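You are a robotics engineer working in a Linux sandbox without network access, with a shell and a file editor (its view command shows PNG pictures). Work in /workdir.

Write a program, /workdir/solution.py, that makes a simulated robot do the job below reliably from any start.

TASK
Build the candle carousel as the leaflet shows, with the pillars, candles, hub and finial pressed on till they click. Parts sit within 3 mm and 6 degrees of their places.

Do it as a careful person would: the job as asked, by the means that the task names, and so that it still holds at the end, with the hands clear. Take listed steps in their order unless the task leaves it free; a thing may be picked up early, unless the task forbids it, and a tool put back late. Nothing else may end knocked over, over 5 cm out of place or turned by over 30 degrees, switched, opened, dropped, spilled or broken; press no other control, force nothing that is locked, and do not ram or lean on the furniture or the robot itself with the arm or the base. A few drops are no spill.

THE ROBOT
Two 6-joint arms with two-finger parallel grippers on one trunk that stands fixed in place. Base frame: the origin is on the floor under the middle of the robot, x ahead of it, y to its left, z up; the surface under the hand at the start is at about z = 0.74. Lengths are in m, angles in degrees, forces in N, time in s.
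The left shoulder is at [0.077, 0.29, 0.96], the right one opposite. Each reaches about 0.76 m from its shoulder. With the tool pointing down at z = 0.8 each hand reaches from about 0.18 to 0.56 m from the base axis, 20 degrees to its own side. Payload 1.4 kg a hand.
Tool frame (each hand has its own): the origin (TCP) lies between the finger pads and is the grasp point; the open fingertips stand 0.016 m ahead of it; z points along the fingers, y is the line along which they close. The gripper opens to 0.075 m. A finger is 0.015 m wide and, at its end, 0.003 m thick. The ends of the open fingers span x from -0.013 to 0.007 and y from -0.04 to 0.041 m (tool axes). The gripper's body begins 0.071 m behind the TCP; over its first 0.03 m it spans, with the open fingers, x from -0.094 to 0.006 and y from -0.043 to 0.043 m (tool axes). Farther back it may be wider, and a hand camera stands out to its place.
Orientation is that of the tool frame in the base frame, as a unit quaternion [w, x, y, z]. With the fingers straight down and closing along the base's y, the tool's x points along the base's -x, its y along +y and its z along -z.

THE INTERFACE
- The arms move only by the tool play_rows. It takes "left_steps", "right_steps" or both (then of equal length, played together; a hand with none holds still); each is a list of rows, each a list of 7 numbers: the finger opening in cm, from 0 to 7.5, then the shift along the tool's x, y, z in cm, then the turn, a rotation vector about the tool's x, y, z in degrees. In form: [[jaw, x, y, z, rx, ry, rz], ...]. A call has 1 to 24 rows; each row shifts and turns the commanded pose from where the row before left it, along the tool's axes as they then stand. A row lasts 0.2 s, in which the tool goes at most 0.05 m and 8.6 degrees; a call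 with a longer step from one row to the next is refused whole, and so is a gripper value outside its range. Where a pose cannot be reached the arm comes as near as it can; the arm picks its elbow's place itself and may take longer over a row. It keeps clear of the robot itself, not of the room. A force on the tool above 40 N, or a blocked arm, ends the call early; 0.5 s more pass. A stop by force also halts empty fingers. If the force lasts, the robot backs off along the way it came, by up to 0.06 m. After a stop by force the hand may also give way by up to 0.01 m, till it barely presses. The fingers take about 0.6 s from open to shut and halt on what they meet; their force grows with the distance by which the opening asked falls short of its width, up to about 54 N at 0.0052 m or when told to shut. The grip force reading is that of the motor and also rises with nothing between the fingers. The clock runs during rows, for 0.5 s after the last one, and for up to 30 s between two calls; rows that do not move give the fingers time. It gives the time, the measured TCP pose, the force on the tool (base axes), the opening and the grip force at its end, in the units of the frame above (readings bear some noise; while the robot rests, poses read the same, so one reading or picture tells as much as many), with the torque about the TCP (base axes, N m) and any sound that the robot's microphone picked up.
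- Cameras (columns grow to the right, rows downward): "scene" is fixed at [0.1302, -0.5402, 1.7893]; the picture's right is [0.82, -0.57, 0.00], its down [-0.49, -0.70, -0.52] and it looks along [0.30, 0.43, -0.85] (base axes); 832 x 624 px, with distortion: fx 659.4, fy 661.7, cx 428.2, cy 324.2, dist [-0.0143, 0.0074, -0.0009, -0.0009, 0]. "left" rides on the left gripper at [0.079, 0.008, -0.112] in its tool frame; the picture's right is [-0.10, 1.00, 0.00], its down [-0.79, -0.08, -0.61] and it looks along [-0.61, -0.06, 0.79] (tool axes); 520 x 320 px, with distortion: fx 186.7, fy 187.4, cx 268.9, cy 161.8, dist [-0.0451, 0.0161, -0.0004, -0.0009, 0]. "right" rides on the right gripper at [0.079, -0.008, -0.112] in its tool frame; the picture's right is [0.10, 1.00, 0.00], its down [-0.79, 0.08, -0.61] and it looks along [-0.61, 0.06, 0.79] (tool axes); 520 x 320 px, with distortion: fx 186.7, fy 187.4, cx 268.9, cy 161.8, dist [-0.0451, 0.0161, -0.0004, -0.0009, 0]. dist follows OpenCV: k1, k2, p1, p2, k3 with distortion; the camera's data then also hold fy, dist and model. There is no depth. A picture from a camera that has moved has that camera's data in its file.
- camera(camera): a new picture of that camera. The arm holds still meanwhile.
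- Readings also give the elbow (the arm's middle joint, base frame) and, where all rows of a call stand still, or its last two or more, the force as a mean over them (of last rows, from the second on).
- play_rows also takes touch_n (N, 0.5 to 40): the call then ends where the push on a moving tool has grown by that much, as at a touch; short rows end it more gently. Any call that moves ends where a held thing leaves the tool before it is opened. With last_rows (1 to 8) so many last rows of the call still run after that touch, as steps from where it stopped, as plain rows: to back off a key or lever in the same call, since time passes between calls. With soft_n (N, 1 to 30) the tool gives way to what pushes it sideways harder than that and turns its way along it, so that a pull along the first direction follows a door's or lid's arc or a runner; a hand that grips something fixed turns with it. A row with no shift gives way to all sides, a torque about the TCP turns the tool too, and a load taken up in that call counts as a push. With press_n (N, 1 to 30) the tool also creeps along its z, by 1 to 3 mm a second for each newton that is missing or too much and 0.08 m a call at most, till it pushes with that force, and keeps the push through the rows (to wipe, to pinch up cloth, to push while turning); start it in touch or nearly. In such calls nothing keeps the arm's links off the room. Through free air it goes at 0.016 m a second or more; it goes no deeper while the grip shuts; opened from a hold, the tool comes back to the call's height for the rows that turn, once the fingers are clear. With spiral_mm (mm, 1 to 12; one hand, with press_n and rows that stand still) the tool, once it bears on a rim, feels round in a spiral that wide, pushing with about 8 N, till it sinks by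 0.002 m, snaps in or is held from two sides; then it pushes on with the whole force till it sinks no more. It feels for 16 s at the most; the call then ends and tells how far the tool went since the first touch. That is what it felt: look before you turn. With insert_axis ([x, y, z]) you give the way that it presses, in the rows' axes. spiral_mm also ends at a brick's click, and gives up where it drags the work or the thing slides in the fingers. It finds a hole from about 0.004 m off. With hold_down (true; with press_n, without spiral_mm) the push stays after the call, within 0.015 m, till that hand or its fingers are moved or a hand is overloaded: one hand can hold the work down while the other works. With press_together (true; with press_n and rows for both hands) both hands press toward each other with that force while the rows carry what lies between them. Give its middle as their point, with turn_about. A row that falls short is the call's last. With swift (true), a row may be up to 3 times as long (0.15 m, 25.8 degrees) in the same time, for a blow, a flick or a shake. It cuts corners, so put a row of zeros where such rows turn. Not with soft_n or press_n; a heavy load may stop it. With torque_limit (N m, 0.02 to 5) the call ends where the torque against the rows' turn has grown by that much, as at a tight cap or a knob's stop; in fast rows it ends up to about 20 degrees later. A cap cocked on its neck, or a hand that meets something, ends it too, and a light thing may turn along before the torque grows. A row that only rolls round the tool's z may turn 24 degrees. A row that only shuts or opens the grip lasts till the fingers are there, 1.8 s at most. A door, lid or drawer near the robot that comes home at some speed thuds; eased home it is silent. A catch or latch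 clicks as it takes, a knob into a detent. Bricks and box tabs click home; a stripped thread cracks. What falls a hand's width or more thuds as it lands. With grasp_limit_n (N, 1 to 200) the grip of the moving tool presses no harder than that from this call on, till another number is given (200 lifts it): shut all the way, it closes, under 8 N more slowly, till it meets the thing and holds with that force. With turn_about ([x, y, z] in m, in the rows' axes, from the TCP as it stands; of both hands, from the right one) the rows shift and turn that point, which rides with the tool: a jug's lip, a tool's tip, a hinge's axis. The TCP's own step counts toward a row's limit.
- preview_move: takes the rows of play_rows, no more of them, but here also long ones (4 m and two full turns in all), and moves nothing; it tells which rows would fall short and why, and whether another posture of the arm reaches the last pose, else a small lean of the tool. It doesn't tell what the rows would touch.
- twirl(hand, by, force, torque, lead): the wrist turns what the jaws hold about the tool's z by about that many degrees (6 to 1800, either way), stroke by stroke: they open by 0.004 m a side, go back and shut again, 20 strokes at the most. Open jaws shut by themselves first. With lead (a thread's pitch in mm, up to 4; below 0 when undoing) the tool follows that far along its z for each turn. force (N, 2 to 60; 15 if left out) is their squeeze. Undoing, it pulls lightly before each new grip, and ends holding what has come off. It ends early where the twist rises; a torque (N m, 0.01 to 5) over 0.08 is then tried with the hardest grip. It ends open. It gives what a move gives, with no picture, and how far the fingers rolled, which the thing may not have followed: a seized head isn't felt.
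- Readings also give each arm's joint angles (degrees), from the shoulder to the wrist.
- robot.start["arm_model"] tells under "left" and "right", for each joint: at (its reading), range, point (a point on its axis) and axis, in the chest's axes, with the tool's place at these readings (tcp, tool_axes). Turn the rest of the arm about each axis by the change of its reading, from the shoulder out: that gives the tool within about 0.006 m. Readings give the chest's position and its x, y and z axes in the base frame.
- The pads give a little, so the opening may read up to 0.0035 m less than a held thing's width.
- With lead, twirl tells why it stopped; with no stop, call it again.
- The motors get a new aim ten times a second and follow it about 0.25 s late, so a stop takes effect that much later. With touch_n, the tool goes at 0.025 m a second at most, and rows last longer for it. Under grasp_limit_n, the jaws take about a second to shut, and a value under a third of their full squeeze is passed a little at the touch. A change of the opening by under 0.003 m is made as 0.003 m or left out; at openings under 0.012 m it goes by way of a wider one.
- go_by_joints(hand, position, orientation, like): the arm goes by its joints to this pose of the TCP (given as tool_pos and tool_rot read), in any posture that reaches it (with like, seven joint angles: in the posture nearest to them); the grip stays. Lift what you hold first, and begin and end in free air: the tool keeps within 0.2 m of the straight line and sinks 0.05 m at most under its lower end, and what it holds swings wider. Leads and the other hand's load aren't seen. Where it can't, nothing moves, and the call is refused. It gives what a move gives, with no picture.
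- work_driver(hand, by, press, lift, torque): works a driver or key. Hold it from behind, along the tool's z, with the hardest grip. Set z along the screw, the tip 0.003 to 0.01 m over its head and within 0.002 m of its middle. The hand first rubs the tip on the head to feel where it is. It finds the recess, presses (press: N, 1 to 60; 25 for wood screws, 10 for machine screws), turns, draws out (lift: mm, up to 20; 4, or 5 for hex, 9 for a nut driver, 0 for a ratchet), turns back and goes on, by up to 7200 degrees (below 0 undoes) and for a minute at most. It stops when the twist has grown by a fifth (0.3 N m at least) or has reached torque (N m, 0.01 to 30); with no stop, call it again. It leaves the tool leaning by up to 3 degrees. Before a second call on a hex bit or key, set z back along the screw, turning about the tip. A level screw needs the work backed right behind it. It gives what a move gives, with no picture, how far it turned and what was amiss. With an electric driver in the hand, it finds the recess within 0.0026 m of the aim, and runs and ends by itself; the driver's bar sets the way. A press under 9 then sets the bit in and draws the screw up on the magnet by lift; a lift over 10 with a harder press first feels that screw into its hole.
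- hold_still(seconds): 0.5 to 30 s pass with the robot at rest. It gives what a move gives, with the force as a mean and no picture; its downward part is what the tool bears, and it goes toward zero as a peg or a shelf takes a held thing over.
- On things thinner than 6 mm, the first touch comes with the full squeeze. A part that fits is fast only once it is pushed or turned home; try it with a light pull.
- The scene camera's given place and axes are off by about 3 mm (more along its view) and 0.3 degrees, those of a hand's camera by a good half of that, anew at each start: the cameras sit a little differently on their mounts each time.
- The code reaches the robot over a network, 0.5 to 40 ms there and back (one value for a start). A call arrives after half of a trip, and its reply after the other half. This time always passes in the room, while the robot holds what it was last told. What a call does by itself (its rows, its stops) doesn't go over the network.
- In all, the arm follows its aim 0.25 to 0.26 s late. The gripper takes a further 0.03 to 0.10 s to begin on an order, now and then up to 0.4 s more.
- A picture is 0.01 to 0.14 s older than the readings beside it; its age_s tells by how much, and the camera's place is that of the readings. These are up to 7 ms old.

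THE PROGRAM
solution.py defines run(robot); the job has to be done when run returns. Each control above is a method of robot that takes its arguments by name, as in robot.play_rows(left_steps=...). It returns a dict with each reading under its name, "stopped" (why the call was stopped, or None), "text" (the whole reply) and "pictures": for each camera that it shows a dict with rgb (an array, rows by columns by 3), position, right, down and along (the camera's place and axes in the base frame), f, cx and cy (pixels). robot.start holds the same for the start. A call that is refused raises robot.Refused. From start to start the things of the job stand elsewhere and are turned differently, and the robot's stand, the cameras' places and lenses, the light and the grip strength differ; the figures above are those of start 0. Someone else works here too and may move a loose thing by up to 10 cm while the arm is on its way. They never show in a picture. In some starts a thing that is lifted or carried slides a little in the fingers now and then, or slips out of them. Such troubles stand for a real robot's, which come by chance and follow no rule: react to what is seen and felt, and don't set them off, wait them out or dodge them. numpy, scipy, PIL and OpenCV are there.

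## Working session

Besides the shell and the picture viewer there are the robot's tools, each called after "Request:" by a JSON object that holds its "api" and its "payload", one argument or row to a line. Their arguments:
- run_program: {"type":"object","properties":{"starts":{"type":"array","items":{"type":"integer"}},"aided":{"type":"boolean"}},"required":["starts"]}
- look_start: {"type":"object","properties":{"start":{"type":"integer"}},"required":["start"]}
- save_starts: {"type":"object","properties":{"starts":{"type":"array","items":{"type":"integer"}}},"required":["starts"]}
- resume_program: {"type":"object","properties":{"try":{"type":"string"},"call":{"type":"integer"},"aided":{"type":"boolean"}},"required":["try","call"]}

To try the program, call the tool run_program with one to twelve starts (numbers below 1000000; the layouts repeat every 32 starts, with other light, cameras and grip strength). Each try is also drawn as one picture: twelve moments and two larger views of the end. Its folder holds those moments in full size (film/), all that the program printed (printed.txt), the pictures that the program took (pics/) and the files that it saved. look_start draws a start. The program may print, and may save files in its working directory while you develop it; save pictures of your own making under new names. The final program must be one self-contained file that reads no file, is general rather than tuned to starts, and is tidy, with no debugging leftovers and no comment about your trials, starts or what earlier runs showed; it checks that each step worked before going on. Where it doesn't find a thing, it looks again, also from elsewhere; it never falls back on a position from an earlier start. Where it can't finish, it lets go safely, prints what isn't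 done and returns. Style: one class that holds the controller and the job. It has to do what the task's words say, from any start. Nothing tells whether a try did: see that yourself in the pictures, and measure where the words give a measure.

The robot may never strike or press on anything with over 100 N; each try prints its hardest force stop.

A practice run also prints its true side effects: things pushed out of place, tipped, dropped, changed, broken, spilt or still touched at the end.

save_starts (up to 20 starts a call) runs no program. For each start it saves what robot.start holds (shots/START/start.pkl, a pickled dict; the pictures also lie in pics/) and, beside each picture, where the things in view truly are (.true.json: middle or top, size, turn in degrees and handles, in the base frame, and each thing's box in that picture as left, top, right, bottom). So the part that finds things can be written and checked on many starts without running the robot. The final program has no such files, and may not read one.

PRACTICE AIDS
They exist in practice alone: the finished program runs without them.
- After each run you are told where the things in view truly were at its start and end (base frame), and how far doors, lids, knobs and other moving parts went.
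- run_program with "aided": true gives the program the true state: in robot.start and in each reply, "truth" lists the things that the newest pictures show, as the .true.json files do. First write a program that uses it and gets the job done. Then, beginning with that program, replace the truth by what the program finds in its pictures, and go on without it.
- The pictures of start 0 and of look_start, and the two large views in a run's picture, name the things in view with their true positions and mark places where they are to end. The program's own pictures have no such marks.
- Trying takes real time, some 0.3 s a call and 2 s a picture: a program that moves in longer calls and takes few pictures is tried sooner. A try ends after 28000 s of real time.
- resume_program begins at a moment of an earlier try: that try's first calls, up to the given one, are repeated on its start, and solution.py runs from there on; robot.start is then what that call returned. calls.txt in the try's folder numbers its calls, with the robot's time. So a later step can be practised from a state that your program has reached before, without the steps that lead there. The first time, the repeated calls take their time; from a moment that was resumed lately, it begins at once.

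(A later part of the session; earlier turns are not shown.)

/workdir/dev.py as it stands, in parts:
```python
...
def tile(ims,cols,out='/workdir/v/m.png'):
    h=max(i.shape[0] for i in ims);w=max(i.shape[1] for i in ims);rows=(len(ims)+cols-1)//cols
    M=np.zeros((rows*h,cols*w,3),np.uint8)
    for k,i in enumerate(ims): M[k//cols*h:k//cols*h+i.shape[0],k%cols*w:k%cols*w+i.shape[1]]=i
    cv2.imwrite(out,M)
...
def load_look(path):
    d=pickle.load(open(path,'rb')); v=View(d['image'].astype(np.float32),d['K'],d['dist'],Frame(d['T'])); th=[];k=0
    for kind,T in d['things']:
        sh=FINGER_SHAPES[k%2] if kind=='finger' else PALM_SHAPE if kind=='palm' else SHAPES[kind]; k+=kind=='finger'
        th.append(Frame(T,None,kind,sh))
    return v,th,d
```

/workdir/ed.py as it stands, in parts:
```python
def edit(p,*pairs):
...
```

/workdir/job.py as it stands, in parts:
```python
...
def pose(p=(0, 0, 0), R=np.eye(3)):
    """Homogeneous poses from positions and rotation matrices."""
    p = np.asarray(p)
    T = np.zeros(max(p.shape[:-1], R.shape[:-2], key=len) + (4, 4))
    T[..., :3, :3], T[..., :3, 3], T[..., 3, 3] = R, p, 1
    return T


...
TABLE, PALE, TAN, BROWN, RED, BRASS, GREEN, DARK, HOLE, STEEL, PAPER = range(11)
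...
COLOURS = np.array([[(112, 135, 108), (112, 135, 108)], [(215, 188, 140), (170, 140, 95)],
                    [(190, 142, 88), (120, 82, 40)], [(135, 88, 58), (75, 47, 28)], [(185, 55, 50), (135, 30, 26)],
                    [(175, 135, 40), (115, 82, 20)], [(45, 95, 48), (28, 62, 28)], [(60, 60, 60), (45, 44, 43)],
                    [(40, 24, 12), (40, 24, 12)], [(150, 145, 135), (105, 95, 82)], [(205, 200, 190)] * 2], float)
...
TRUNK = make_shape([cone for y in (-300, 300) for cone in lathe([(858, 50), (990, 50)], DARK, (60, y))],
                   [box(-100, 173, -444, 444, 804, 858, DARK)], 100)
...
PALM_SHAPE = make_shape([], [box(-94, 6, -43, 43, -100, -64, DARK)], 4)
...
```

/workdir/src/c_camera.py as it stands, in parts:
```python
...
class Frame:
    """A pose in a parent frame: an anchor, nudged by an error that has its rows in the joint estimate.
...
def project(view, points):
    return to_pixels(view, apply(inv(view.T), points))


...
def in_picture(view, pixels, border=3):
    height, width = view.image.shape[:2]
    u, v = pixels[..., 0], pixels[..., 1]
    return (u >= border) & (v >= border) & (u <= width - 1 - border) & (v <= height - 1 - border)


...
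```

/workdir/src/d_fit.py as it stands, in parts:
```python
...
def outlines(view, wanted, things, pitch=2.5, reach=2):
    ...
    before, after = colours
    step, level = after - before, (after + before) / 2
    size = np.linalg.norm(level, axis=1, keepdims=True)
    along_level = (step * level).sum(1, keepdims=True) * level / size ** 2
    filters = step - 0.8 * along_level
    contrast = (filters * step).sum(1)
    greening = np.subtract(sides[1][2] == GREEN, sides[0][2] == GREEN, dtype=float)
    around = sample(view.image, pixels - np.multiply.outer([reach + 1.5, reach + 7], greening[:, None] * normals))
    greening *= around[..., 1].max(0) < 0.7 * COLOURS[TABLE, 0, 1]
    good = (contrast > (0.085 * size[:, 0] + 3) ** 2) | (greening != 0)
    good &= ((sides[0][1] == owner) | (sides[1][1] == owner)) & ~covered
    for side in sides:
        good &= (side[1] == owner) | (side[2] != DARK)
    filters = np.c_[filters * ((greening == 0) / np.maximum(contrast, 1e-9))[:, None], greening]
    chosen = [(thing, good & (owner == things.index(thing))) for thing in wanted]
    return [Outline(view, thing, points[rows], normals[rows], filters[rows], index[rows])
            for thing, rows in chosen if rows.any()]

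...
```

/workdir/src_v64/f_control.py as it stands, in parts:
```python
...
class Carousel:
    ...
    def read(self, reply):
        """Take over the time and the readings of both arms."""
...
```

```bash
cd /workdir && sed -n 330,600p src/i_job.py; grep -n "TRUNK" src/*.py; grep -n "robot_parts" src/*.py dev.py t_ck.py show.py
```

```text
            raise Trouble("the pillar does not reach behind the vane")
        leaning = poses[costs.argmin()]
        self.travel(arm, raised(way[0] @ leaning @ inv(pillar.local), HOVER))
        self.check_load(arm, self.picture(arm))
        tools = self.sweep(vane) @ leaning @ inv(pillar.local)
        self.glide(arm, tools[0], 0.008)
        self.settle(arm, tools[0], 3 * MM, 2 * MM)
        self.note("raking", pillar.T[:3, 3] / MM)
        self.play(arm, list(reading_for(arm, tools)))
        self.note("raked", pillar.T[:3, 3] / MM)
        self.glide(arm, raised(arm.hand.T, 2 * HOVER))
        self.review(self.look(arm))
        self.review(self.look())

    def fetch(self, vane):
        """Do the next thing toward raking a remote vane in. Tells whether there is a way."""
        farthest = min(self.sweep(vane), key=lambda T: T[:3, 0] @ T[:3, 3])
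        places = [Place(None, farthest @ leaning) for leaning in RAKES]
        move = self.choose(self.loose("pillar"), [(place, 0.0, 0.0) for place in places])
        self.setbacks += move.part is not None
        if move.place in places:
            self.take(replace(move, place=None))
            for _ in range(3):
                self.rake(move.arm, vane)
                if vane not in self.things or not self.remote(vane):
                    break
            self.deliver(move.arm)
        elif move.part:
            self.take(move)
            self.deliver(move.arm, move.place)
        return move.part is not None

    def waylay(self, vane):
        """The first good pinch along a creeping vane's way, if any, with the vane's pose there and its time."""
        for ahead in range(13, 110 if self.surveyed else 30, 5):
            self.creep(ahead)
            move, meeting = min(self.pinches(vane, moving=True), default=Move()), vane.T
            self.creep(-ahead)
            if move.cost < 4.8:
                return move, meeting, self.time + ahead
        return None

    def catch(self, move, meeting, due):
        """Hold wide jaws over the pose at which a creeping vane is due, take it there and lay it down anew."""
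        if due > self.time + 30:
            self.note("WAIT", meeting[:3, 3] / MM, "cost %.1f due %.1f" % (move.cost, due))
            return self.pause(min(due - self.time - 26, 30))
        arm, rate, self.attempt = move.arm, self.rates[move.part], meeting @ move.hold
        self.note("CATCH", meeting[:3, 3] / MM, "rate %.1f cost %.1f due %.1f" % (rate / DEG, move.cost, due), arm.name, move.hold[:3, 2].round(2), move.hold[:3, 1].round(2))
        arm.jaw = WIDE
        if self.surveyed:
            self.park(self.other(arm))
        else:
            self.look(arm)
        self.travel(arm, raised(backed(self.attempt, 30 * MM), 20 * MM))
        self.pause(max(due - self.time - SHUTTING - 2.5, 0.5))
        seen, expected = self.time, move.part.T
        self.review(self.look(arm), move.part)
        vane = next((thing for thing in self.loose("vane") if tilt_of(inv(expected) @ thing.T) < 20 * DEG
                     and np.linalg.norm(gap(expected, thing.T) * (1, 1, 1, 0, 0, 0.1)) < 70 * MM), None)
        if vane is None:
            raise Trouble("the creeping vane is not where it was heading")
        self.rates.pop(vane, None)
        self.pause(0.5)
        self.note("caught up", gap(expected, vane.T)[:3] / MM, vane.T[:3, 3] / MM, "lead %.1f" % (self.time - seen + SHUTTING))
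        vane.anchor = crept(vane.anchor, rate * (self.time - seen + SHUTTING))
        move = min(self.pinches(vane, True, arm), default=None)
        if move is None:
            raise Trouble("the vane has crept out of the jaws' way")
        self.note("repinch %.1f" % move.cost, gap(arm.hand.T, vane.T @ move.hold)[3:] / DEG)
        self.glide(arm, raised(vane.T @ move.hold, -1.5 * MM), 0.01)
        self.settle(arm, raised(vane.T @ move.hold, -1.5 * MM), 5 * MM, 2 * MM)
        self.shut(move)
        self.lift(arm, move.grip)
        self.park(self.other(arm))
        self.review(self.look())
        self.deliver(arm, self.plan_pinch(vane, self.solids(vane), [move]).place)

    def calm(self):
        """Go after the creeping vane that strays most; before the survey, only if it strays. Tells whether it has."""
        self.watch()
        straying = {vane: self.straying(vane.T, 100 * rate) for vane, rate in self.rates.items()}
        for vane in sorted(straying, key=straying.get, reverse=True):
            if (self.surveyed or straying[vane]) and (meeting := self.waylay(vane)):
                self.catch(*meeting)
                return True
        return False

    def turn_rotor(self, kind, turn):
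        """Push one of the rotor's trees or vanes along with a fingertip."""
        move, rotor = self.plan_poke(kind, turn), self.first("turntable")
        self.note("POKE", kind, round(turn / DEG), "cost %.1f" % move.cost)
        if move.arm is None:
            raise Trouble("the rotor cannot be turned")
        arm, (lead, touch) = move.arm, np.copysign(POKES[kind][2:], turn)
        offset, self.attempt = move.hold[:3, 3] - self.poke_point(move.part, -lead), move.hold
        self.engage(arm, 0)
        self.travel(arm, raised(move.hold, HOVER))
        self.look(arm)
        angles = np.r_[np.linspace(-lead, turn - touch, math.ceil(abs(turn + lead) / (5 * DEG))), turn - 0.8 * lead]
        tools = pose(offset + [self.poke_point(move.part, angle) for angle in angles], move.hold[:3, :3])
        self.glide(arm, tools[0], 0.008)
        self.settle(arm, tools[0], 2 * MM, 2 * MM)
        self.play(arm, list(reading_for(arm, tools)))
        self.glide(arm, raised(arm.hand.T, HOVER))
        rotor.anchor = rotor.anchor @ spin(turn)
        view = self.picture(arm)
        self.find_spin(view, rotor, 21 * DEG)
        self.align(view)

    # ------------------------------------------------------------ the job

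    def built(self):
        return [thing for thing in self.things if thing.seat]

    def unclicked(self):
        """How many more of the built-in parts have to be heard to click."""
        return sum(part.seat.clicks for part in self.built()) - self.snaps + self.pops

    def amiss(self):
        """The built-in part that is likeliest not to be home, if one is heard or seen not to be."""
        if self.unclicked() > 0:
            parts = [part for part in self.built() if part.seat.clicks]
        else:
            self.pressings.update({part: TRUST[part.kind] for part in self.built() if part.seat.clicks})
            parts = [part for part in self.built()
                     if not part.seat.clicks and part.seat.height(part) > PROUD and self.pressings.get(part, 0) < 2]
        return min(parts, key=lambda part: self.pressings.get(part, 0)) if parts and self.patience else None

    def press_again(self, part):
        """Press once more on a built-in part."""
        self.note("REPRESS", part.kind, part.T[:3, 3] / MM, self.snaps, self.pops, self.unclicked(), round(part.seat.height(part) / MM, 1))
        self.pressings[part], self.patience = self.pressings.get(part, 0) + 1, self.patience - 1
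        if part.kind == "pillar" and self.first("yoke").seat:
            return self.press_through_yoke(part)
        seat, start = part.seat, self.station(part, replace(part.seat, at=part.local))
        move = self.cheapest(part, start, [start], [0])
        if move.arm:
            self.grasp(move)
            self.push_home(move.arm, seat, move.arm.hand.T, seat.forces[1:] if seat.clicks else [seat.force + 2])
            self.release(move.arm, seat, seat.clicks)

    def press_through_yoke(self, pillar):
        """Press a pillar home with a fingertip on the yoke's arm above it."""
        base = self.first("base")
        point = apply(base.T, pillar.seat.at[:3, 3] * (0.92, 0.92, 0) + YOKE_TOP * Z)
        move = Move()
        for turn in sorted(wrap(ALL_ROUND), key=abs) if len(self.vacant("vane")) < 6 else [0]:
            pokes = 1.5 * math.ceil(abs(turn) / POKE - 0.01)
            if move.cost > pokes + 2.5:
                option = self.stroke([(point + 4 * MM * Z, self.solids(turn=turn))], 3 * MM)
                move = min(move, replace(option, cost=option.cost + pokes, turn=turn))
        self.note("THROUGH", "%.1f" % move.cost, round(move.turn / DEG), move.arm and (move.arm.name, move.hold[:3, 2].round(2), move.hold[:3, 1].round(2)))
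        if move.cost == np.inf:
            raise Trouble("no finger gets at the yoke")
        if move.turn:
            self.pressings[pillar] -= 0.7
            return self.turn_rotor("vane", np.clip(move.turn, -POKE, POKE))
        self.attempt = move.hold
        self.engage(move.arm, 0)
        self.travel(move.arm, backed(move.hold))
        self.look(move.arm)
        move.hold[:3, 3] += apply(base.T, pillar.seat.at[:3, 3] * (0.92, 0.92, 0) + YOKE_TOP * Z) - point
        self.glide(move.arm, raised(move.hold, 1 * MM), 0.008)
        self.settle(move.arm, move.hold, 1.5 * MM, 2 * MM)
        self.press(move.arm, raised(move.arm.hand.T, -3 * MM), point, pillar.seat.force + np.array([2, 7]))
        self.glide(move.arm, backed(raised(move.hold, 4 * MM)), 0.008)
        self.jostle(self.first("yoke"))

    def advance(self, kind):
        """Do the next thing toward seating a part of this kind."""
        parts = self.loose(kind)
        if self.first("base") not in self.things:
            return self.search("base", 10)
        if not parts:
            return self.search(kind, 10)
        parts = [part for part in parts if part not in self.restless]
        if not parts:
            return self.pause(5)
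        if kind == "pillar" and self.setbacks < 4 and any(map(self.fetch, filter(self.remote, self.loose("vane")))):
            return None
        move = kind in ("turntable", "pillar", "yoke") and self.clearing(kind == "yoke")
        move = move or self.choose(parts, self.goals(kind))
        if move.part is None:
            part = parts[self.rng.integers(len(parts))]
            move = self.plan_pinch(part, self.solids(part))
        if move.part is None:
            self.lose(part)
            self.search(kind, 1)
            raise Trouble(f"the hands cannot get at the {kind}")
        if move.turn:
            self.turn_rotor(POKED[kind], np.clip(move.turn, -POKE, POKE))
        else:
            self.take(move)
            self.deliver(move.arm, move.place)

    def inspect(self):
        """Look the carousel over from both sides."""
        middle = apply(self.first("base").T, 0.14 * Z)
        for part in self.built():
            self.loosen(part, spread(0, 0, 0.7, 0))
        for arm in self.arms:
            self.engage(arm, WIDE)
            self.travel(arm, self.vantage(arm, middle, 0.3, 0.88, unit((middle - arm.foot) * (1, 1, 0))))
            self.review(self.look(arm))
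        self.note("INSPECT", *["%s %.1f" % (part.kind[:3], part.seat.height(part) / MM) for part in self.built()])

    def empty_hands(self):
        """Set down whatever a setback has left in a hand."""
        for arm in self.arms:
            if arm.load and arm.opening < EMPTY:
                self.lose(arm.load)
                arm.load = None
            elif arm.load and arm.load.seat:
                self.release(arm, arm.load.seat, True)
            elif arm.load:
                wish, arm.wish = arm.wish, None
                self.glide(arm, raised(arm.hand.T, HOVER), 0.008, firm=True)
                self.check_load(arm, self.picture(arm))
                self.deliver(arm, wish)

    def step(self):
        """Look anew and do what is due. Tells whether a last look has found all in place."""
        self.empty_hands()
        self.pause(0.5)
        self.review(self.look() if self.surveyed else self.measure_table(self.look()))
        if self.calm():
            return False
        part, kind = self.amiss(), next((kind for kind in SEATS if self.vacant(kind)), None)
        done, self.inspected = self.inspected and not (part or kind), not (part or kind)
        if not self.surveyed:
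            self.survey()
        elif part:
            self.press_again(part)
        elif kind:
            self.advance(kind)
        elif not done:
            self.inspect()
        return done

    def build(self):
        """Take one step after the other, till the job is done or there are too many setbacks in a row."""
        for _ in range(200):
            self.note("STEP", next((kind for kind in SEATS if self.vacant(kind)), None) if self.surveyed else "survey")
            try:
                if self.setbacks > 10 or self.step():
                    return
            except Trouble as trouble:
                self.note("TROUBLE", trouble)
                self.setbacks += 1
                self.failures.append(self.attempt)
                print("Setback:", trouble)

    def run(self):
        parking = [functools.partial(self.park, arm) for arm in self.arms]
        for step in (self.build, self.empty_hands, self.empty_hands, *parking):
            try:
                step()
            except Trouble as trouble:
                print("Setback:", trouble)
        left = [f"{len(self.vacant(kind))} x {kind} not built in" for kind in SEATS if self.vacant(kind)]
        left += [f"{self.unclicked()} not heard to click"] * (self.unclicked() > 0)
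        print("Not done: " + ", ".join(left) if left else "All parts are built in.")
src/e_body.py:6:TRUNK = make_shape([cone for y in (-300, 300) for cone in lathe([(858, 50), (990, 50)], DARK, (60, y))],
src/f_control.py:259:        return [(TRUNK, pose())] + [(thing.shape, motion @ thing.T if thing in rotor else thing.T)
src/h_plan.py:170:        fixtures = [(TRUNK, pose())] + [(thing.shape, thing.T) for thing in self.things if thing.kind not in SEATS]
src/f_control.py:78:        self.things, self.robot_parts, self.snaps, self.pops = [], [], 0, 0
src/f_control.py:108:        self.robot_parts += fingers + [Frame(pose(), hand, "palm", PALM_SHAPE)]
src/f_control.py:147:                found = outlines(view, wanted, self.things + self.robot_parts, reach=reach)
src/f_control.py:336:            turn = best_turn(view, outlines(view, fixed, self.things + self.robot_parts, 6, 8), min(6, 2.5 * unsure))
src/f_control.py:349:            found = outlines(view, marks or self.riders(thing), self.things + self.robot_parts)
src/g_find.py:121:                others = [other for other in self.things if other is not thing] + self.robot_parts
src/g_find.py:152:        canvas = make_canvas(view, self.things + self.robot_parts, self.table)
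src/g_find.py:213:        screens = [(thing.shape, thing.T) for thing in self.things + self.robot_parts
src/i_job.py:87:            canvas = make_canvas(view, self.things + self.robot_parts, self.table)
dev.py:112:        th=s.things+s.robot_parts
```

```bash
cd /workdir && sed -n 1,30p src/e_body.py; cat dev.py; cat t_tree.py t_tree2.py
```

```text
from d2_detect import *
# ---------------------------------------------------------------- the robot's body and its clearance

# Sections of a finger in mm: z, the range of x, and how far its faces lie outside the jaw's gap.
FINGER = np.array([(16, -6.3, 3.8, 0, 3.3), (-5, -22.4, 3, 0, 7.3), (-53.5, -76, 7.8, 4.9, 21), (-72, -90, 8, 5, 23)])
TRUNK = make_shape([cone for y in (-300, 300) for cone in lathe([(858, 50), (990, 50)], DARK, (60, y))],
                   [box(-100, 173, -444, 444, 804, 858, DARK)], 100)
FAR = 0.04      # a clearance that counts as free


def finger_shape(sign):
    rings = [[(x0, sign * inner, z), (x1, sign * inner, z), (x1, sign * outer, z), (x0, sign * outer, z)]
             for z, x0, x1, inner, outer in FINGER]
    return make_shape([], [(np.array(b + a), DARK) for a, b in zip(rings, rings[1:])], 2)


def finger_balls():
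    """Balls (x, y, z, radius) that fill the finger on the +y side of a shut gripper."""
    balls = []
    for z in (14.3, 10, 5, -1, -8, -17, -28, -42, -60):
        x0, x1, inner, outer = (np.interp(-z, -FINGER[:, 0], column) for column in FINGER.T[1:])
        radius = (outer - inner) / 2
        count = round((x1 - x0) / (2 * radius + 3)) + 1
        balls += [(x, inner + radius, z, radius) for x in np.linspace(x0 + radius, x1 - radius, count)]
    return np.array(balls + [(-84, 14, -66, 16)]) * MM


FINGER_SHAPES = [finger_shape(1), finger_shape(-1)]
PALM_SHAPE = make_shape([], [box(-94, 6, -43, 43, -100, -64, DARK)], 4)
FINGER_BALLS = finger_balls()
"""development helpers: logging subclass, overlays"""
import sys,os,time,pickle; sys.path.insert(0,'/workdir')
from job import *
np.set_printoptions(precision=1,suppress=True,linewidth=190)
def draw(view,things,scale=2,crop=None,only=None,col=(0,255,255)):
    im=cv2.resize(np.clip(view.image[...,::-1],0,255).astype(np.uint8),None,fx=scale,fy=scale,interpolation=cv2.INTER_CUBIC)
    eye=view.T[:3,3]; solids=[(t.shape,t.T) for t in things]
    for t,(sh,T) in zip(things,solids):
        if only is not None and t not in only: continue
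        p,_=outline_points(sh,apply(inv(T),eye)); p=apply(T,p)
        uv=project(view,p); ok=in_picture(view,uv)
        if not ok.any(): continue
        p=p[ok];uv=uv[ok]
        dep=cast(solids,eye,unit(p-eye))[0]
        for u in uv[dep>np.linalg.norm(p-eye,axis=1)-1e-3]:
            x,y=np.round((u+0.5)*scale-0.5).astype(int); im[y:y+1+(scale>4),x:x+1+(scale>4)]=col
    if crop is not None:
        x,y,w=crop; pad=int(w*scale)+2
        im=cv2.copyMakeBorder(im,pad,pad,pad,pad,0); x0=int((np.clip(x,0,view.image.shape[1])-w/2)*scale)+pad;y0=int((np.clip(y,0,view.image.shape[0])-w/2)*scale)+pad
        im=im[y0:y0+int(w*scale),x0:x0+int(w*scale)]
    return im
def tile(ims,cols,out='/workdir/v/m.png'):
    h=max(i.shape[0] for i in ims);w=max(i.shape[1] for i in ims);rows=(len(ims)+cols-1)//cols
    M=np.zeros((rows*h,cols*w,3),np.uint8)
    for k,i in enumerate(ims): M[k//cols*h:k//cols*h+i.shape[0],k%cols*w:k%cols*w+i.shape[1]]=i
    cv2.imwrite(out,M)
def extra(r):
    std=('t:','left_','right_','chest','left joints','right joints')
    return ' | '.join(l for l in r['text'].split('\n') if l and not l.startswith(std) and (not l.startswith('stops so') or r['stopped']))
def mm(d): return np.r_[d[:3]/MM,d[3:]/DEG]
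class Counted:
    def __init__(s,r): s.r=r; s.calls=0; s.start=r.start; s.Refused=r.Refused; s.spent=0
    def __getattr__(s,n):
        f=getattr(s.r,n)
        def g(*a,**k):
            s.calls+=1; t=time.time()
            try:
                s.last=f(*a,**k); return s.last
            finally: s.spent+=time.time()-t
        return g
class _P(pickle.Pickler):
    def persistent_id(s,o):
        if isinstance(o,Shape):
            for k,v in _shapes().items():
                if v is o: return k
class _U(pickle.Unpickler):
    def persistent_load(s,k): return _shapes()[k]
def _shapes(): return {**SHAPES,'f0':FINGER_SHAPES[0],'f1':FINGER_SHAPES[1],'palm':PALM_SHAPE}
class Halt(Exception): pass
MAXTROUBLE,MAXREAL,STOPAT=36,3600,('candle',)
class Dev(Carousel):
    def checkpoint(s,name):
        d={k:v for k,v in s.__dict__.items() if k not in('robot','f','last','survey','tried')}; d['tried']=[]; d['calls']=s.robot.calls
        _P(open(f'{name}.ck','wb')).dump(d); s.p('CHECKPOINT',name,'call',s.robot.calls,'real %.0f robot %.0f'%(time.time()-s.t0,s.robot.spent))
    @classmethod
    def restore(c,robot,path):
        s=c.__new__(c); s.__dict__.update(_U(open(path,'rb')).load()); s.robot=Counted(robot); s.robot.calls=s.calls; s.troubles=0; s.__dict__.setdefault('setbacks',0)
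        if 'pressings' not in s.__dict__:
            s.pressings={t:(.1 if t.kind=='pillar' else 1.5) for t in s.kit if t.seat}
            for k,(h,ps,dp,f) in SEATS.items():
                for p,at in zip(s.seats[k],ps): p.at,p.depth,p.force=at,dp,f; p.__dict__.pop('clicks',None)
        s.__dict__.setdefault('snaps',s.__dict__.get('clicks',0)); s.__dict__.setdefault('pops',0); s.__dict__.setdefault('served',set()); s.__dict__.setdefault('patience',15)
        for a in s.arms: a.force=np.zeros(3)
        s.__dict__.setdefault('casts',dict.fromkeys(('scene','left','right'),np.array([115.,130,106])))
        for k,v in dict(rates={},surveyed=True,inspected=False,time=0,restless=set(),homes=set(),attempt=pose(),failures=[]).items(): s.__dict__.setdefault(k,v)
        for k,(h,ps,dp,f) in SEATS.items():
            for p,at in zip(s.seats[k],ps): p.at,p.depth,p.force=at,dp,f
        s.f=open('log.txt','w'); s.t0=time.time(); os.makedirs('looks',exist_ok=True)
        seen=set()
        def walk(o):
            if id(o) in seen: return
            seen.add(id(o))
            if isinstance(o,Frame) and len(o.rows): o.error=s.state[o.rows[0]:o.rows[-1]+1]
            if isinstance(o,(list,tuple,set)): [walk(x) for x in o]
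            elif isinstance(o,dict): [walk(x) for x in list(o.values())+list(o)]
            elif hasattr(o,'__dataclass_fields__') and not isinstance(o,Shape): [walk(x) for x in vars(o).values()]
        walk([v for k,v in s.__dict__.items() if k not in('robot','f')])
        if int(os.path.basename(os.path.dirname(path))[:3])<27:
            for a in s.arms:
                for j in ((0,5) if a.name=='left' else (4,)):
                    k=a.hand.rows[j]; s.state[k]*=-1; s.covariance[k]*=-1; s.covariance[:,k]*=-1
                a.hand.basis=error_basis(a,a.joints)
        return s
    verbose=True
    def __init__(s,robot):
        s.f=open('log.txt','w'); s.n=0; s.t0=time.time(); s.t=0; os.makedirs('looks',exist_ok=True)
        super().__init__(Counted(robot))
    def note(s,*a):
        if a[0]=='STEP':
            s.f.write('\n'); s.checkpoint('c%d'%s.robot.calls); s.tried=[]
        s.p('  ',*a)
        s.troubles=getattr(s,'troubles',0)+(a[0] in('TROUBLE','REPRESS'))
        if s.troubles>MAXTROUBLE or time.time()-s.t0>MAXREAL or a[0]=='STEP' and a[1] in STOPAT or os.path.exists('/workdir/STOP'): raise Halt(a)
    def p(s,*a): print(f'[{s.t:.0f}]',*a,file=s.f,flush=True)
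    def play(s,arm,targets,**o):
        try: ok=super().play(arm,targets,**o); r=s.robot.last
        except Trouble:
            r=s.robot.last; s.p('HELD UP',r['stopped'],extra(r),arm.hand.T[:3,3]/MM,r[arm.name+'_ft_force']); raise
        s.t=r['t']; s.last=r
        pickle.dump((arm.name,arm.foot,arm.command,arm.hand.anchor,arm.hand.T,r[arm.name+'_ft_force'],r[arm.name+'_ft_torque'],r['t'],bool(o)),open('plays.pkl','ab'))
        if s.verbose or extra(r): s.p(' play',arm.name[0],len(targets),o or '','at',arm.hand.T[:3,3]/MM,'w',round(arm.opening/MM,1),extra(r)[:200])
        return ok
    def rate(s,arm,tools,jaw,solids,place=None,own=(),ease=0,rise=HOVER):
        c=super().rate(arm,tools,jaw,solids,place,own,ease,rise)
        if tools.ndim==2 and ease>=1 and np.isinf(c):
            both=np.stack([tools,backed(tools),raised(tools,rise)]); q=joints_for(arm,both)[0]; ce,ra=body_balls(arm,q,hand_balls(jaw))
            s.p('WHY lowest %.1f'%(((tools[2,:3]@HAND_BALLS[:,:3].T+tools[2,3]-HAND_BALLS[:,3]).min()-TABLE_Z)/MM),'slack',joints_for(arm,both)[1]/DEG,joints_for(arm,reading_for(arm,both))[1]/DEG,'table',clearance(ce,ra,[],0.5)/MM,[(np.round(T[:3,3],3).tolist(),(clearance(ce,ra,[(sh,T)],0.5)/MM).round(1).tolist()) for sh,T in solids if (clearance(ce,ra,[(sh,T)],0.5)<np.minimum(clearance(ce,ra,[],0.5)-1e-4,3*MM)).any()],tools[:3,3]/MM,tools[:3,2].round(2).tolist(),tools[:3,1].round(2).tolist())
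        return c
    def picture(s,arm=None):
        v=super().picture(arm); s.n+=1; v.cache['n']=s.n; return v
    def snap(s,v,tag=''):
        th=s.things+s.robot_parts
        pickle.dump(dict(image=np.clip(v.image,0,255).astype(np.uint8),K=v.K,dist=v.dist,T=v.T,tag=tag,things=[(t.kind,t.T) for t in th],hands=[a.hand.T for a in s.arms]),open(f'looks/{v.cache["n"]:03d}.pkl','wb'))
    def align(s,v):
        arm=next((a for a in s.arms if a.camera is v.camera),None); before=arm.hand.T if arm else s.scene.T; t=time.time()
        super().align(v); f=v.cache['found']
        s.p('LOOK',v.cache['n'],arm.name if arm else 'scene','moved',mm(gap(before,arm.hand.T if arm else s.scene.T)),'%.2fs'%(time.time()-t),' '.join('%s %.2f/%d'%(o.thing.kind[:4],*agreement([o])) for o in f if len(o.points)>15 and (agreement([o])[0]<.55 or arm and o.thing is arm.load)))
        s.snap(v); return v
def load_look(path):
    d=pickle.load(open(path,'rb')); v=View(d['image'].astype(np.float32),d['K'],d['dist'],Frame(d['T'])); th=[];k=0
    for kind,T in d['things']:
        sh=FINGER_SHAPES[k%2] if kind=='finger' else PALM_SHAPE if kind=='palm' else SHAPES[kind]; k+=kind=='finger'
        th.append(Frame(T,None,kind,sh))
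    return v,th,d
"""sight the trees of layout 21 in stored looks"""
from t_ck import *
s=ck('064_start213/c285'); s.p=lambda *a:None; s.fallen=set()
TR={'A':(258,-330,763),'B':(186,-377,751),'C':(192,-278,759)}
for n in map(int,sys.argv[1:]):
    v,th,d=load_look(f'/workdir/runs/064_start213/looks/{n:03d}.pkl')
    s.things=[t for t in th if t.kind not in('finger','palm') and not(t.kind=='tree' and t.T[0,3]<.3)]
    extra_=[t for t in s.robot_parts if t.kind=='trunk']
    s.robot_parts=[t for t in th if t.kind in('finger','palm')]+extra_
    s.tried=[]; canvas=make_canvas(v,s.things+s.robot_parts,s.table); out=[]
    for one in s.sightings(canvas,'tree'):
        m=apply(one.T,[0,0,.0315])/MM; k=min(TR,key=lambda k:np.linalg.norm(m-TR[k]))
        out.append('%s %.2f tilt %.0f err %s'%(k,one.share,tilt_of(one.T)/DEG,(m-TR[k]).round(0)))
        if len(out)>3: break
    print(n,' | '.join(out))
from t_ck import *
s=ck('064_start213/c285'); s.p=lambda *a:None; s.fallen=set()
TR={'A':(258,-330,763),'B':(186,-377,751),'C':(192,-278,759)}
ims=[]
for n in map(int,sys.argv[1:]):
    v,th,d=load_look(f'/workdir/runs/064_start213/looks/{n:03d}.pkl')
    s.things=[t for t in th if t.kind not in('finger','palm') and not(t.kind=='tree' and t.T[0,3]<.3)]
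    s.robot_parts=[t for t in th if t.kind in('finger','palm')]+[t for t in s.robot_parts if t.kind=='trunk']
    s.tried=[]; canvas=make_canvas(v,s.things+s.robot_parts,s.table)
    list(itertools.islice(s.sightings(canvas,'tree'),4)); print('look',n,s.table.ravel()/MM); best={}
    for kind,share,count,ga,gs,area,h,T in s.tried:
        m=apply(T,[0,0,.0315])/MM; k=min(TR,key=lambda k:np.linalg.norm(m-TR[k]))
        key=(k,round(tilt_of(T)/DEG/30))
        if np.linalg.norm(m-TR[k])<30 and share+.6*max(gs-.45,0)>best.get(key,(0,))[0]: best[key]=(share+.6*max(gs-.45,0),share,count,ga,gs,area,T,m-TR[k])
    for key,(tot,share,count,ga,gs,area,T,e) in sorted(best.items()):
        print('  ',key[0],'tilt %.0f tot %.2f share %.2f/%d gain/area %.2f gain/size %.2f area %.0f'%(tilt_of(T)/DEG,tot,share,count,ga,gs,area),e.round(0))
    tr=[Frame(max((b for kk,b in best.items() if kk[0]==k),key=lambda b:b[0])[6],None,'tree',SHAPES['tree']) for k in TR if any(kk[0]==k for kk in best)]
    v.image=np.clip(v.image*1.8,0,255)
    ims.append(draw(v,s.things+tr,4,(*project(v,np.array([.19,-.33,.75])),130),only=tr)); cv2.putText(ims[-1],str(n),(3,14),0,.5,(255,255,255))
tile(ims,3)
```

```bash
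cd /workdir && export OMP_NUM_THREADS=1 && python3 - <<'E'
from ed import edit
edit('f_control.py',("self.things, self.robot_parts, self.snaps, self.pops = [], [], 0, 0","self.things, self.robot_parts, self.snaps, self.pops = [], [Frame(pose(), None, \"trunk\", TRUNK)], 0, 0"))
edit('d_fit.py',("    greening *= around[..., 1].max(0) < 0.7 * COLOURS[TABLE, 0, 1]\n","    greening *= (around[..., 1].max(0) < 0.7 * COLOURS[TABLE, 0, 1]) & ((sides[0][2] == TABLE) | (sides[1][2] == TABLE))\n"))
s=open('dev.py').read()
s=s.replace("'palm':PALM_SHAPE}","'palm':PALM_SHAPE,'trunk':TRUNK}")
s=s.replace("else PALM_SHAPE if kind=='palm' else","else PALM_SHAPE if kind=='palm' else TRUNK if kind=='trunk' else")
s=s.replace("        for a in s.arms: a.force=np.zeros(3)\n","        for a in s.arms: a.force=np.zeros(3)\n        if not any(t.kind=='trunk' for t in s.robot_parts): s.robot_parts.append(Frame(pose(),None,'trunk',TRUNK))\n")
open('dev.py','w').write(s)
E
python3 build.py && cat t_ck.py && python3 t_tree.py 12 19 20 22 23 24 27 34 67 68 69 70 71 75 103 104 105 106; python3 t_tree2.py 19 22 68 71 103 104 | head -50
```

```text
"""load a checkpoint offline: from t_ck import *; s=ck('043_start9/c893')"""
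from dev import *
class Fake:
    start=None; Refused=Exception
def ck(path):
    os.makedirs('/tmp/w',exist_ok=True); os.chdir('/tmp/w')
    s=Dev.restore(Fake(),f'/workdir/runs/{path}.ck'); s.p=lambda *a:print(*a); return s
12 A 0.88 tilt 57 err [-1.  3. -1.] | B 0.79 tilt 97 err [4. 2. 0.]
19 A 0.89 tilt 63 err [-0.  2.  0.] | B 0.86 tilt 60 err [ 3.  1. 11.] | C 0.73 tilt 60 err [-2. -1.  3.]
20 B 0.74 tilt 60 err [-0.  3. 12.] | A 0.73 tilt 60 err [ 1.  3. -1.]
22 
23 C 1.05 tilt 64 err [1. 2. 4.]
24 B 0.79 tilt 60 err [-0. -2. 12.]
27 A 0.80 tilt 57 err [-0. -2. -1.] | C 0.74 tilt 97 err [-1. -3. -8.]
34 A 0.86 tilt 59 err [-0. -1. -1.]
67 B 0.86 tilt 97 err [ 1. 11.  0.]
68 
69 
70 B 0.76 tilt 98 err [ 3. 10. -1.]
71 B 0.91 tilt 60 err [ 1.  9. 12.]
75 B 0.84 tilt 60 err [ 0. 14. 11.]
103 C 0.92 tilt 60 err [-1. -2.  5.] | B 0.74 tilt 60 err [-1. 14. 12.]
104 C 0.86 tilt 61 err [ 4. -2.  3.] | B 0.80 tilt 60 err [-1. 14. 12.]
105 C 1.00 tilt 59 err [0. 6. 4.]
106 
look 19 [ 140. -695.  880.  695.]
   A tilt 0 tot 0.66 share 0.46/40 gain/area 0.78 gain/size 0.78 area 340 [-1. 15.  8.]
   A tilt 60 tot 0.91 share 0.69/38 gain/area 0.82 gain/size 0.82 area 433 [0. 2. 0.]
   A tilt 94 tot 0.63 share 0.51/30 gain/area 0.65 gain/size 0.65 area 425 [ -1.   6. -10.]
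   B tilt 0 tot 0.55 share 0.31/44 gain/area 0.84 gain/size 0.84 area 245 [-6.  2. 20.]
   B tilt 60 tot 0.92 share 0.67/34 gain/area 0.86 gain/size 0.86 area 273 [ 3.  1. 12.]
   B tilt 97 tot 0.86 share 0.63/27 gain/area 0.83 gain/size 0.83 area 286 [2. 1. 1.]
   C tilt 0 tot 0.60 share 0.33/54 gain/area 0.89 gain/size 0.89 area 376 [-10.   0.  13.]
   C tilt 62 tot 0.85 share 0.60/33 gain/area 0.88 gain/size 0.88 area 427 [-0.  1.  5.]
   C tilt 97 tot 0.62 share 0.40/31 gain/area 0.82 gain/size 0.82 area 428 [-3.  0. -8.]
look 22 [ 140. -695.  880.  695.]
   A tilt 1 tot 0.52 share 0.35/77 gain/area 0.74 gain/size 0.74 area 841 [-3.  6.  9.]
   A tilt 57 tot 0.68 share 0.54/63 gain/area 0.68 gain/size 0.69 area 798 [ 0. -1. -1.]
   B tilt 0 tot 0.46 share 0.33/45 gain/area 0.37 gain/size 0.67 area 1404 [-4.  4. 20.]
   B tilt 60 tot 0.65 share 0.46/26 gain/area 0.62 gain/size 0.76 area 1009 [-8. 19. 11.]
   B tilt 97 tot 0.88 share 0.64/25 gain/area 0.53 gain/size 0.85 area 1236 [0. 2. 1.]
   C tilt 58 tot 0.83 share 0.64/33 gain/area 0.70 gain/size 0.77 area 1021 [-0.  5.  3.]
   C tilt 96 tot 0.74 share 0.55/61 gain/area 0.69 gain/size 0.76 area 980 [-0. -4. -6.]
look 68 [ 140. -695.  880.  695.]
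   C tilt 60 tot 0.61 share 0.49/8 gain/area 0.22 gain/size 0.64 area 493 [ 0. -3.  3.]
   C tilt 101 tot 0.63 share 0.63/20 gain/area 0.19 gain/size 0.30 area 452 [15. -0. -8.]
look 71 [ 140. -695.  880.  695.]
   B tilt 0 tot 0.51 share 0.33/22 gain/area 0.60 gain/size 0.75 area 318 [-2.  8. 20.]
   B tilt 60 tot 1.01 share 0.84/19 gain/area 0.36 gain/size 0.73 area 442 [ 0. 10. 11.]
   B tilt 96 tot 1.07 share 0.88/18 gain/area 0.40 gain/size 0.76 area 409 [ 2. 11. -0.]
look 103 [ 140. -695.  880.  695.]
   B tilt 0 tot 0.65 share 0.46/34 gain/area 0.77 gain/size 0.77 area 314 [-1. 14. 21.]
   B tilt 60 tot 1.02 share 0.83/23 gain/area 0.47 gain/size 0.77 area 461 [-3. 15. 12.]
   B tilt 97 tot 0.62 share 0.50/27 gain/area 0.54 gain/size 0.66 area 421 [ 3. 12.  0.]
   C tilt 61 tot 0.96 share 0.73/24 gain/area 0.70 gain/size 0.83 area 480 [-0. -2.  4.]
   C tilt 98 tot 0.74 share 0.51/29 gain/area 0.77 gain/size 0.84 area 447 [ 3.  1. -8.]
look 104 [ 140. -695.  880.  695.]
   B tilt 0 tot 0.71 share 0.57/29 gain/area 0.66 gain/size 0.68 area 319 [-2. 15. 20.]
   B tilt 60 tot 1.04 share 0.88/20 gain/area 0.42 gain/size 0.71 area 463 [-1. 14. 12.]
   B tilt 97 tot 0.75 share 0.58/22 gain/area 0.52 gain/size 0.73 area 429 [ 2. 13.  1.]
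   C tilt 60 tot 0.91 share 0.72/26 gain/area 0.72 gain/size 0.78 area 482 [ 3. -1.  4.]
   C tilt 98 tot 0.53 share 0.33/35 gain/area 0.74 gain/size 0.79 area 449 [ 5.  2. -8.]
```

View /workdir/v/m.png

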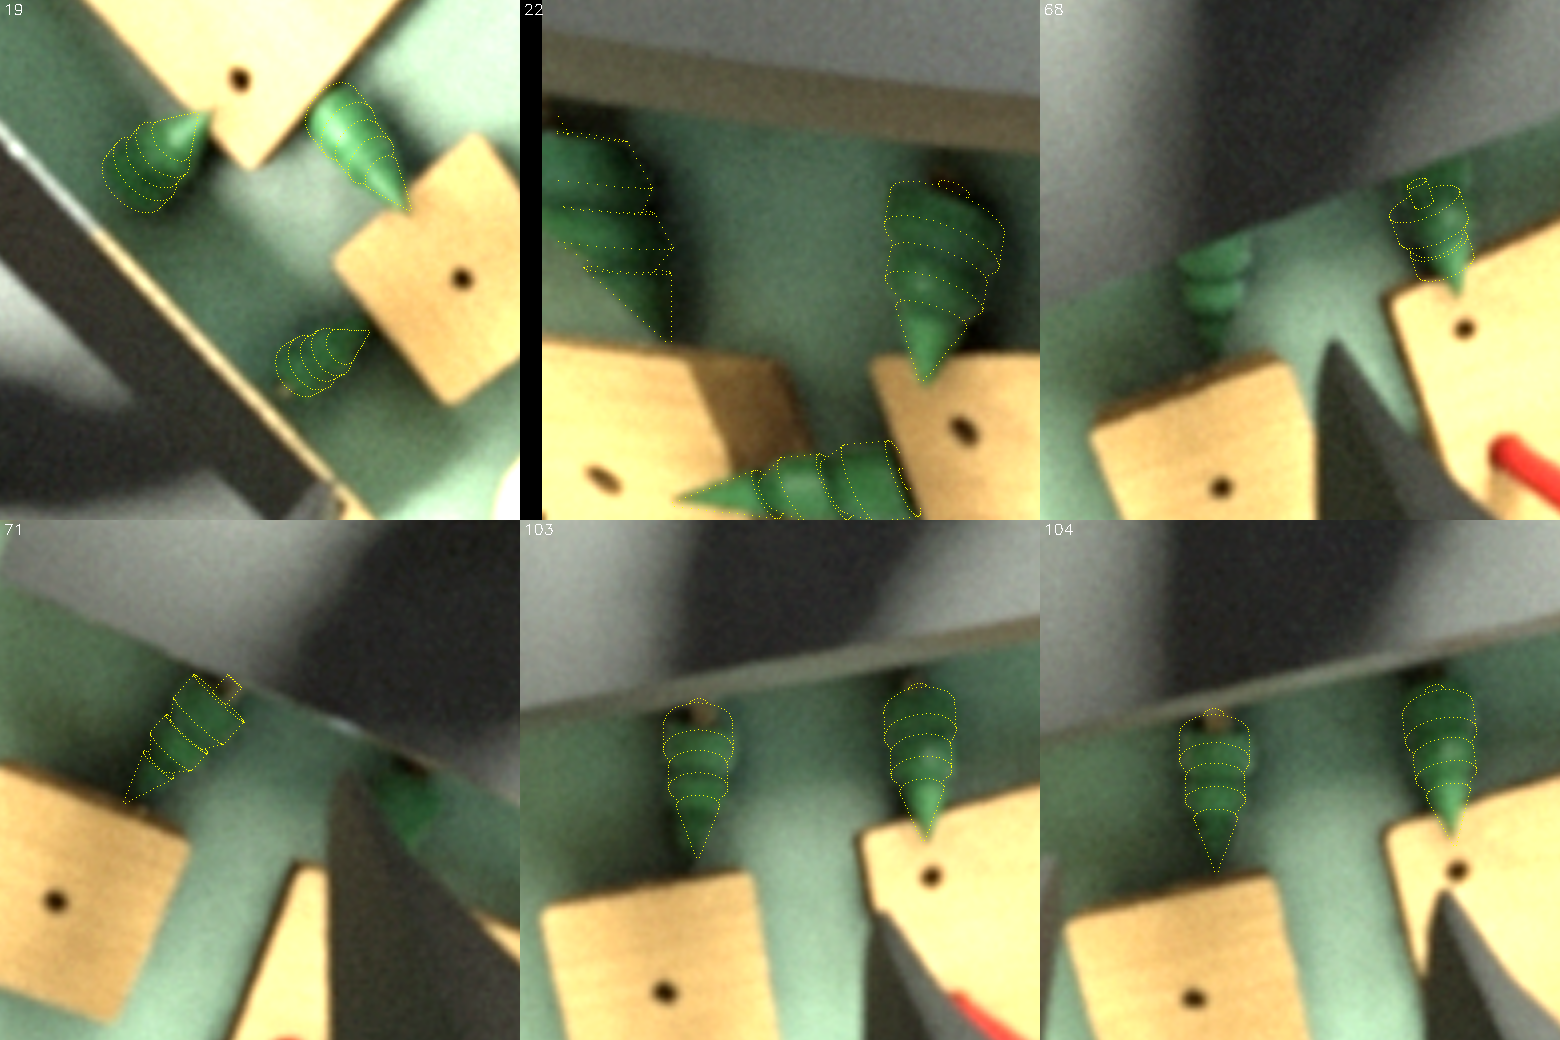

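```bash
cd /workdir && export OMP_NUM_THREADS=1 && sed -e "s/+\[t for t in s.robot_parts if t.kind=='trunk'\]//" t_tree2.py > /tmp/t2.py && cp /tmp/t2.py t_tree3.py && python3 t_tree3.py 71 103 104 105| grep -v " A "
```

```text
look 71 [ 140. -695.  880.  695.]
   B tilt 0 tot 0.53 share 0.43/39 gain/area 0.63 gain/size 0.63 area 322 [-9. 13. 21.]
   B tilt 60 tot 0.66 share 0.57/35 gain/area 0.60 gain/size 0.60 area 440 [ 3.  9. 12.]
   B tilt 95 tot 0.65 share 0.54/44 gain/area 0.63 gain/size 0.63 area 407 [ 1. 12. -1.]
   C tilt 0 tot 0.48 share 0.43/34 gain/area 0.43 gain/size 0.53 area 364 [-14.  -1.  12.]
   C tilt 60 tot 0.84 share 0.68/21 gain/area 0.40 gain/size 0.71 area 419 [-1. -1.  3.]
   C tilt 94 tot 0.56 share 0.52/36 gain/area 0.36 gain/size 0.51 area 398 [-3.  2. -6.]
look 103 [ 140. -695.  880.  695.]
   B tilt 0 tot 0.67 share 0.51/39 gain/area 0.72 gain/size 0.72 area 318 [-8. 17. 20.]
   B tilt 60 tot 0.59 share 0.52/37 gain/area 0.56 gain/size 0.56 area 452 [ 3. 11. 12.]
   B tilt 95 tot 0.65 share 0.57/47 gain/area 0.58 gain/size 0.58 area 423 [ 1. 14. -0.]
   C tilt 57 tot 1.04 share 0.84/36 gain/area 0.79 gain/size 0.79 area 471 [ 0. -2.  3.]
   C tilt 97 tot 0.64 share 0.45/49 gain/area 0.76 gain/size 0.76 area 453 [ 2.  2. -6.]
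look 104 [ 140. -695.  880.  695.]
   B tilt 0 tot 0.64 share 0.51/34 gain/area 0.67 gain/size 0.67 area 319 [-2. 16. 21.]
   B tilt 60 tot 0.66 share 0.59/38 gain/area 0.57 gain/size 0.57 area 461 [ 0. 14. 12.]
   B tilt 94 tot 0.64 share 0.53/49 gain/area 0.63 gain/size 0.63 area 429 [-1. 15.  1.]
   C tilt 60 tot 0.91 share 0.72/36 gain/area 0.77 gain/size 0.77 area 488 [-2. -1.  4.]
   C tilt 97 tot 0.70 share 0.48/51 gain/area 0.80 gain/size 0.80 area 461 [-2.  2. -7.]
look 105 [ 140. -695.  880.  695.]
   B tilt 95 tot 0.57 share 0.48/60 gain/area 0.60 gain/size 0.60 area 570 [ 2. 17.  1.]
   C tilt 59 tot 1.12 share 0.87/41 gain/area 0.87 gain/size 0.87 area 554 [-1.  6.  3.]
```

```bash
cd /workdir && export OMP_NUM_THREADS=1 && cat > t_tr4.py <<'E'
from t_ck import *
ims=[]
for n in map(int,sys.argv[1:]):
    v,th,d=load_look(f'/workdir/runs/064_start213/looks/{n:03d}.pkl')
    im=cv2.resize(np.clip(v.image[...,::-1]*1.6,0,255).astype(np.uint8),None,fx=1.5,fy=1.5)
    y=np.linspace(-.444,.444,300)
    for (x,z),col in (((.173,.804),(0,255,255)),((.173,.858),(255,0,255)),((.163,.804),(255,255,0))):
        uv=project(v,np.c_[0*y+x,y,0*y+z])
        for u in uv[in_picture(v,uv)]: cv2.circle(im,tuple(np.round(u*1.5).astype(int).tolist()),1,col,-1)
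    cv2.putText(im,str(n)+str(v.T[:3,3].round(2)),(3,14),0,.5,(255,255,255)); ims.append(im)
tile(ims,2)
E
python3 t_tr4.py 19 22 68 71 103 104
```

```text
(no output)
```

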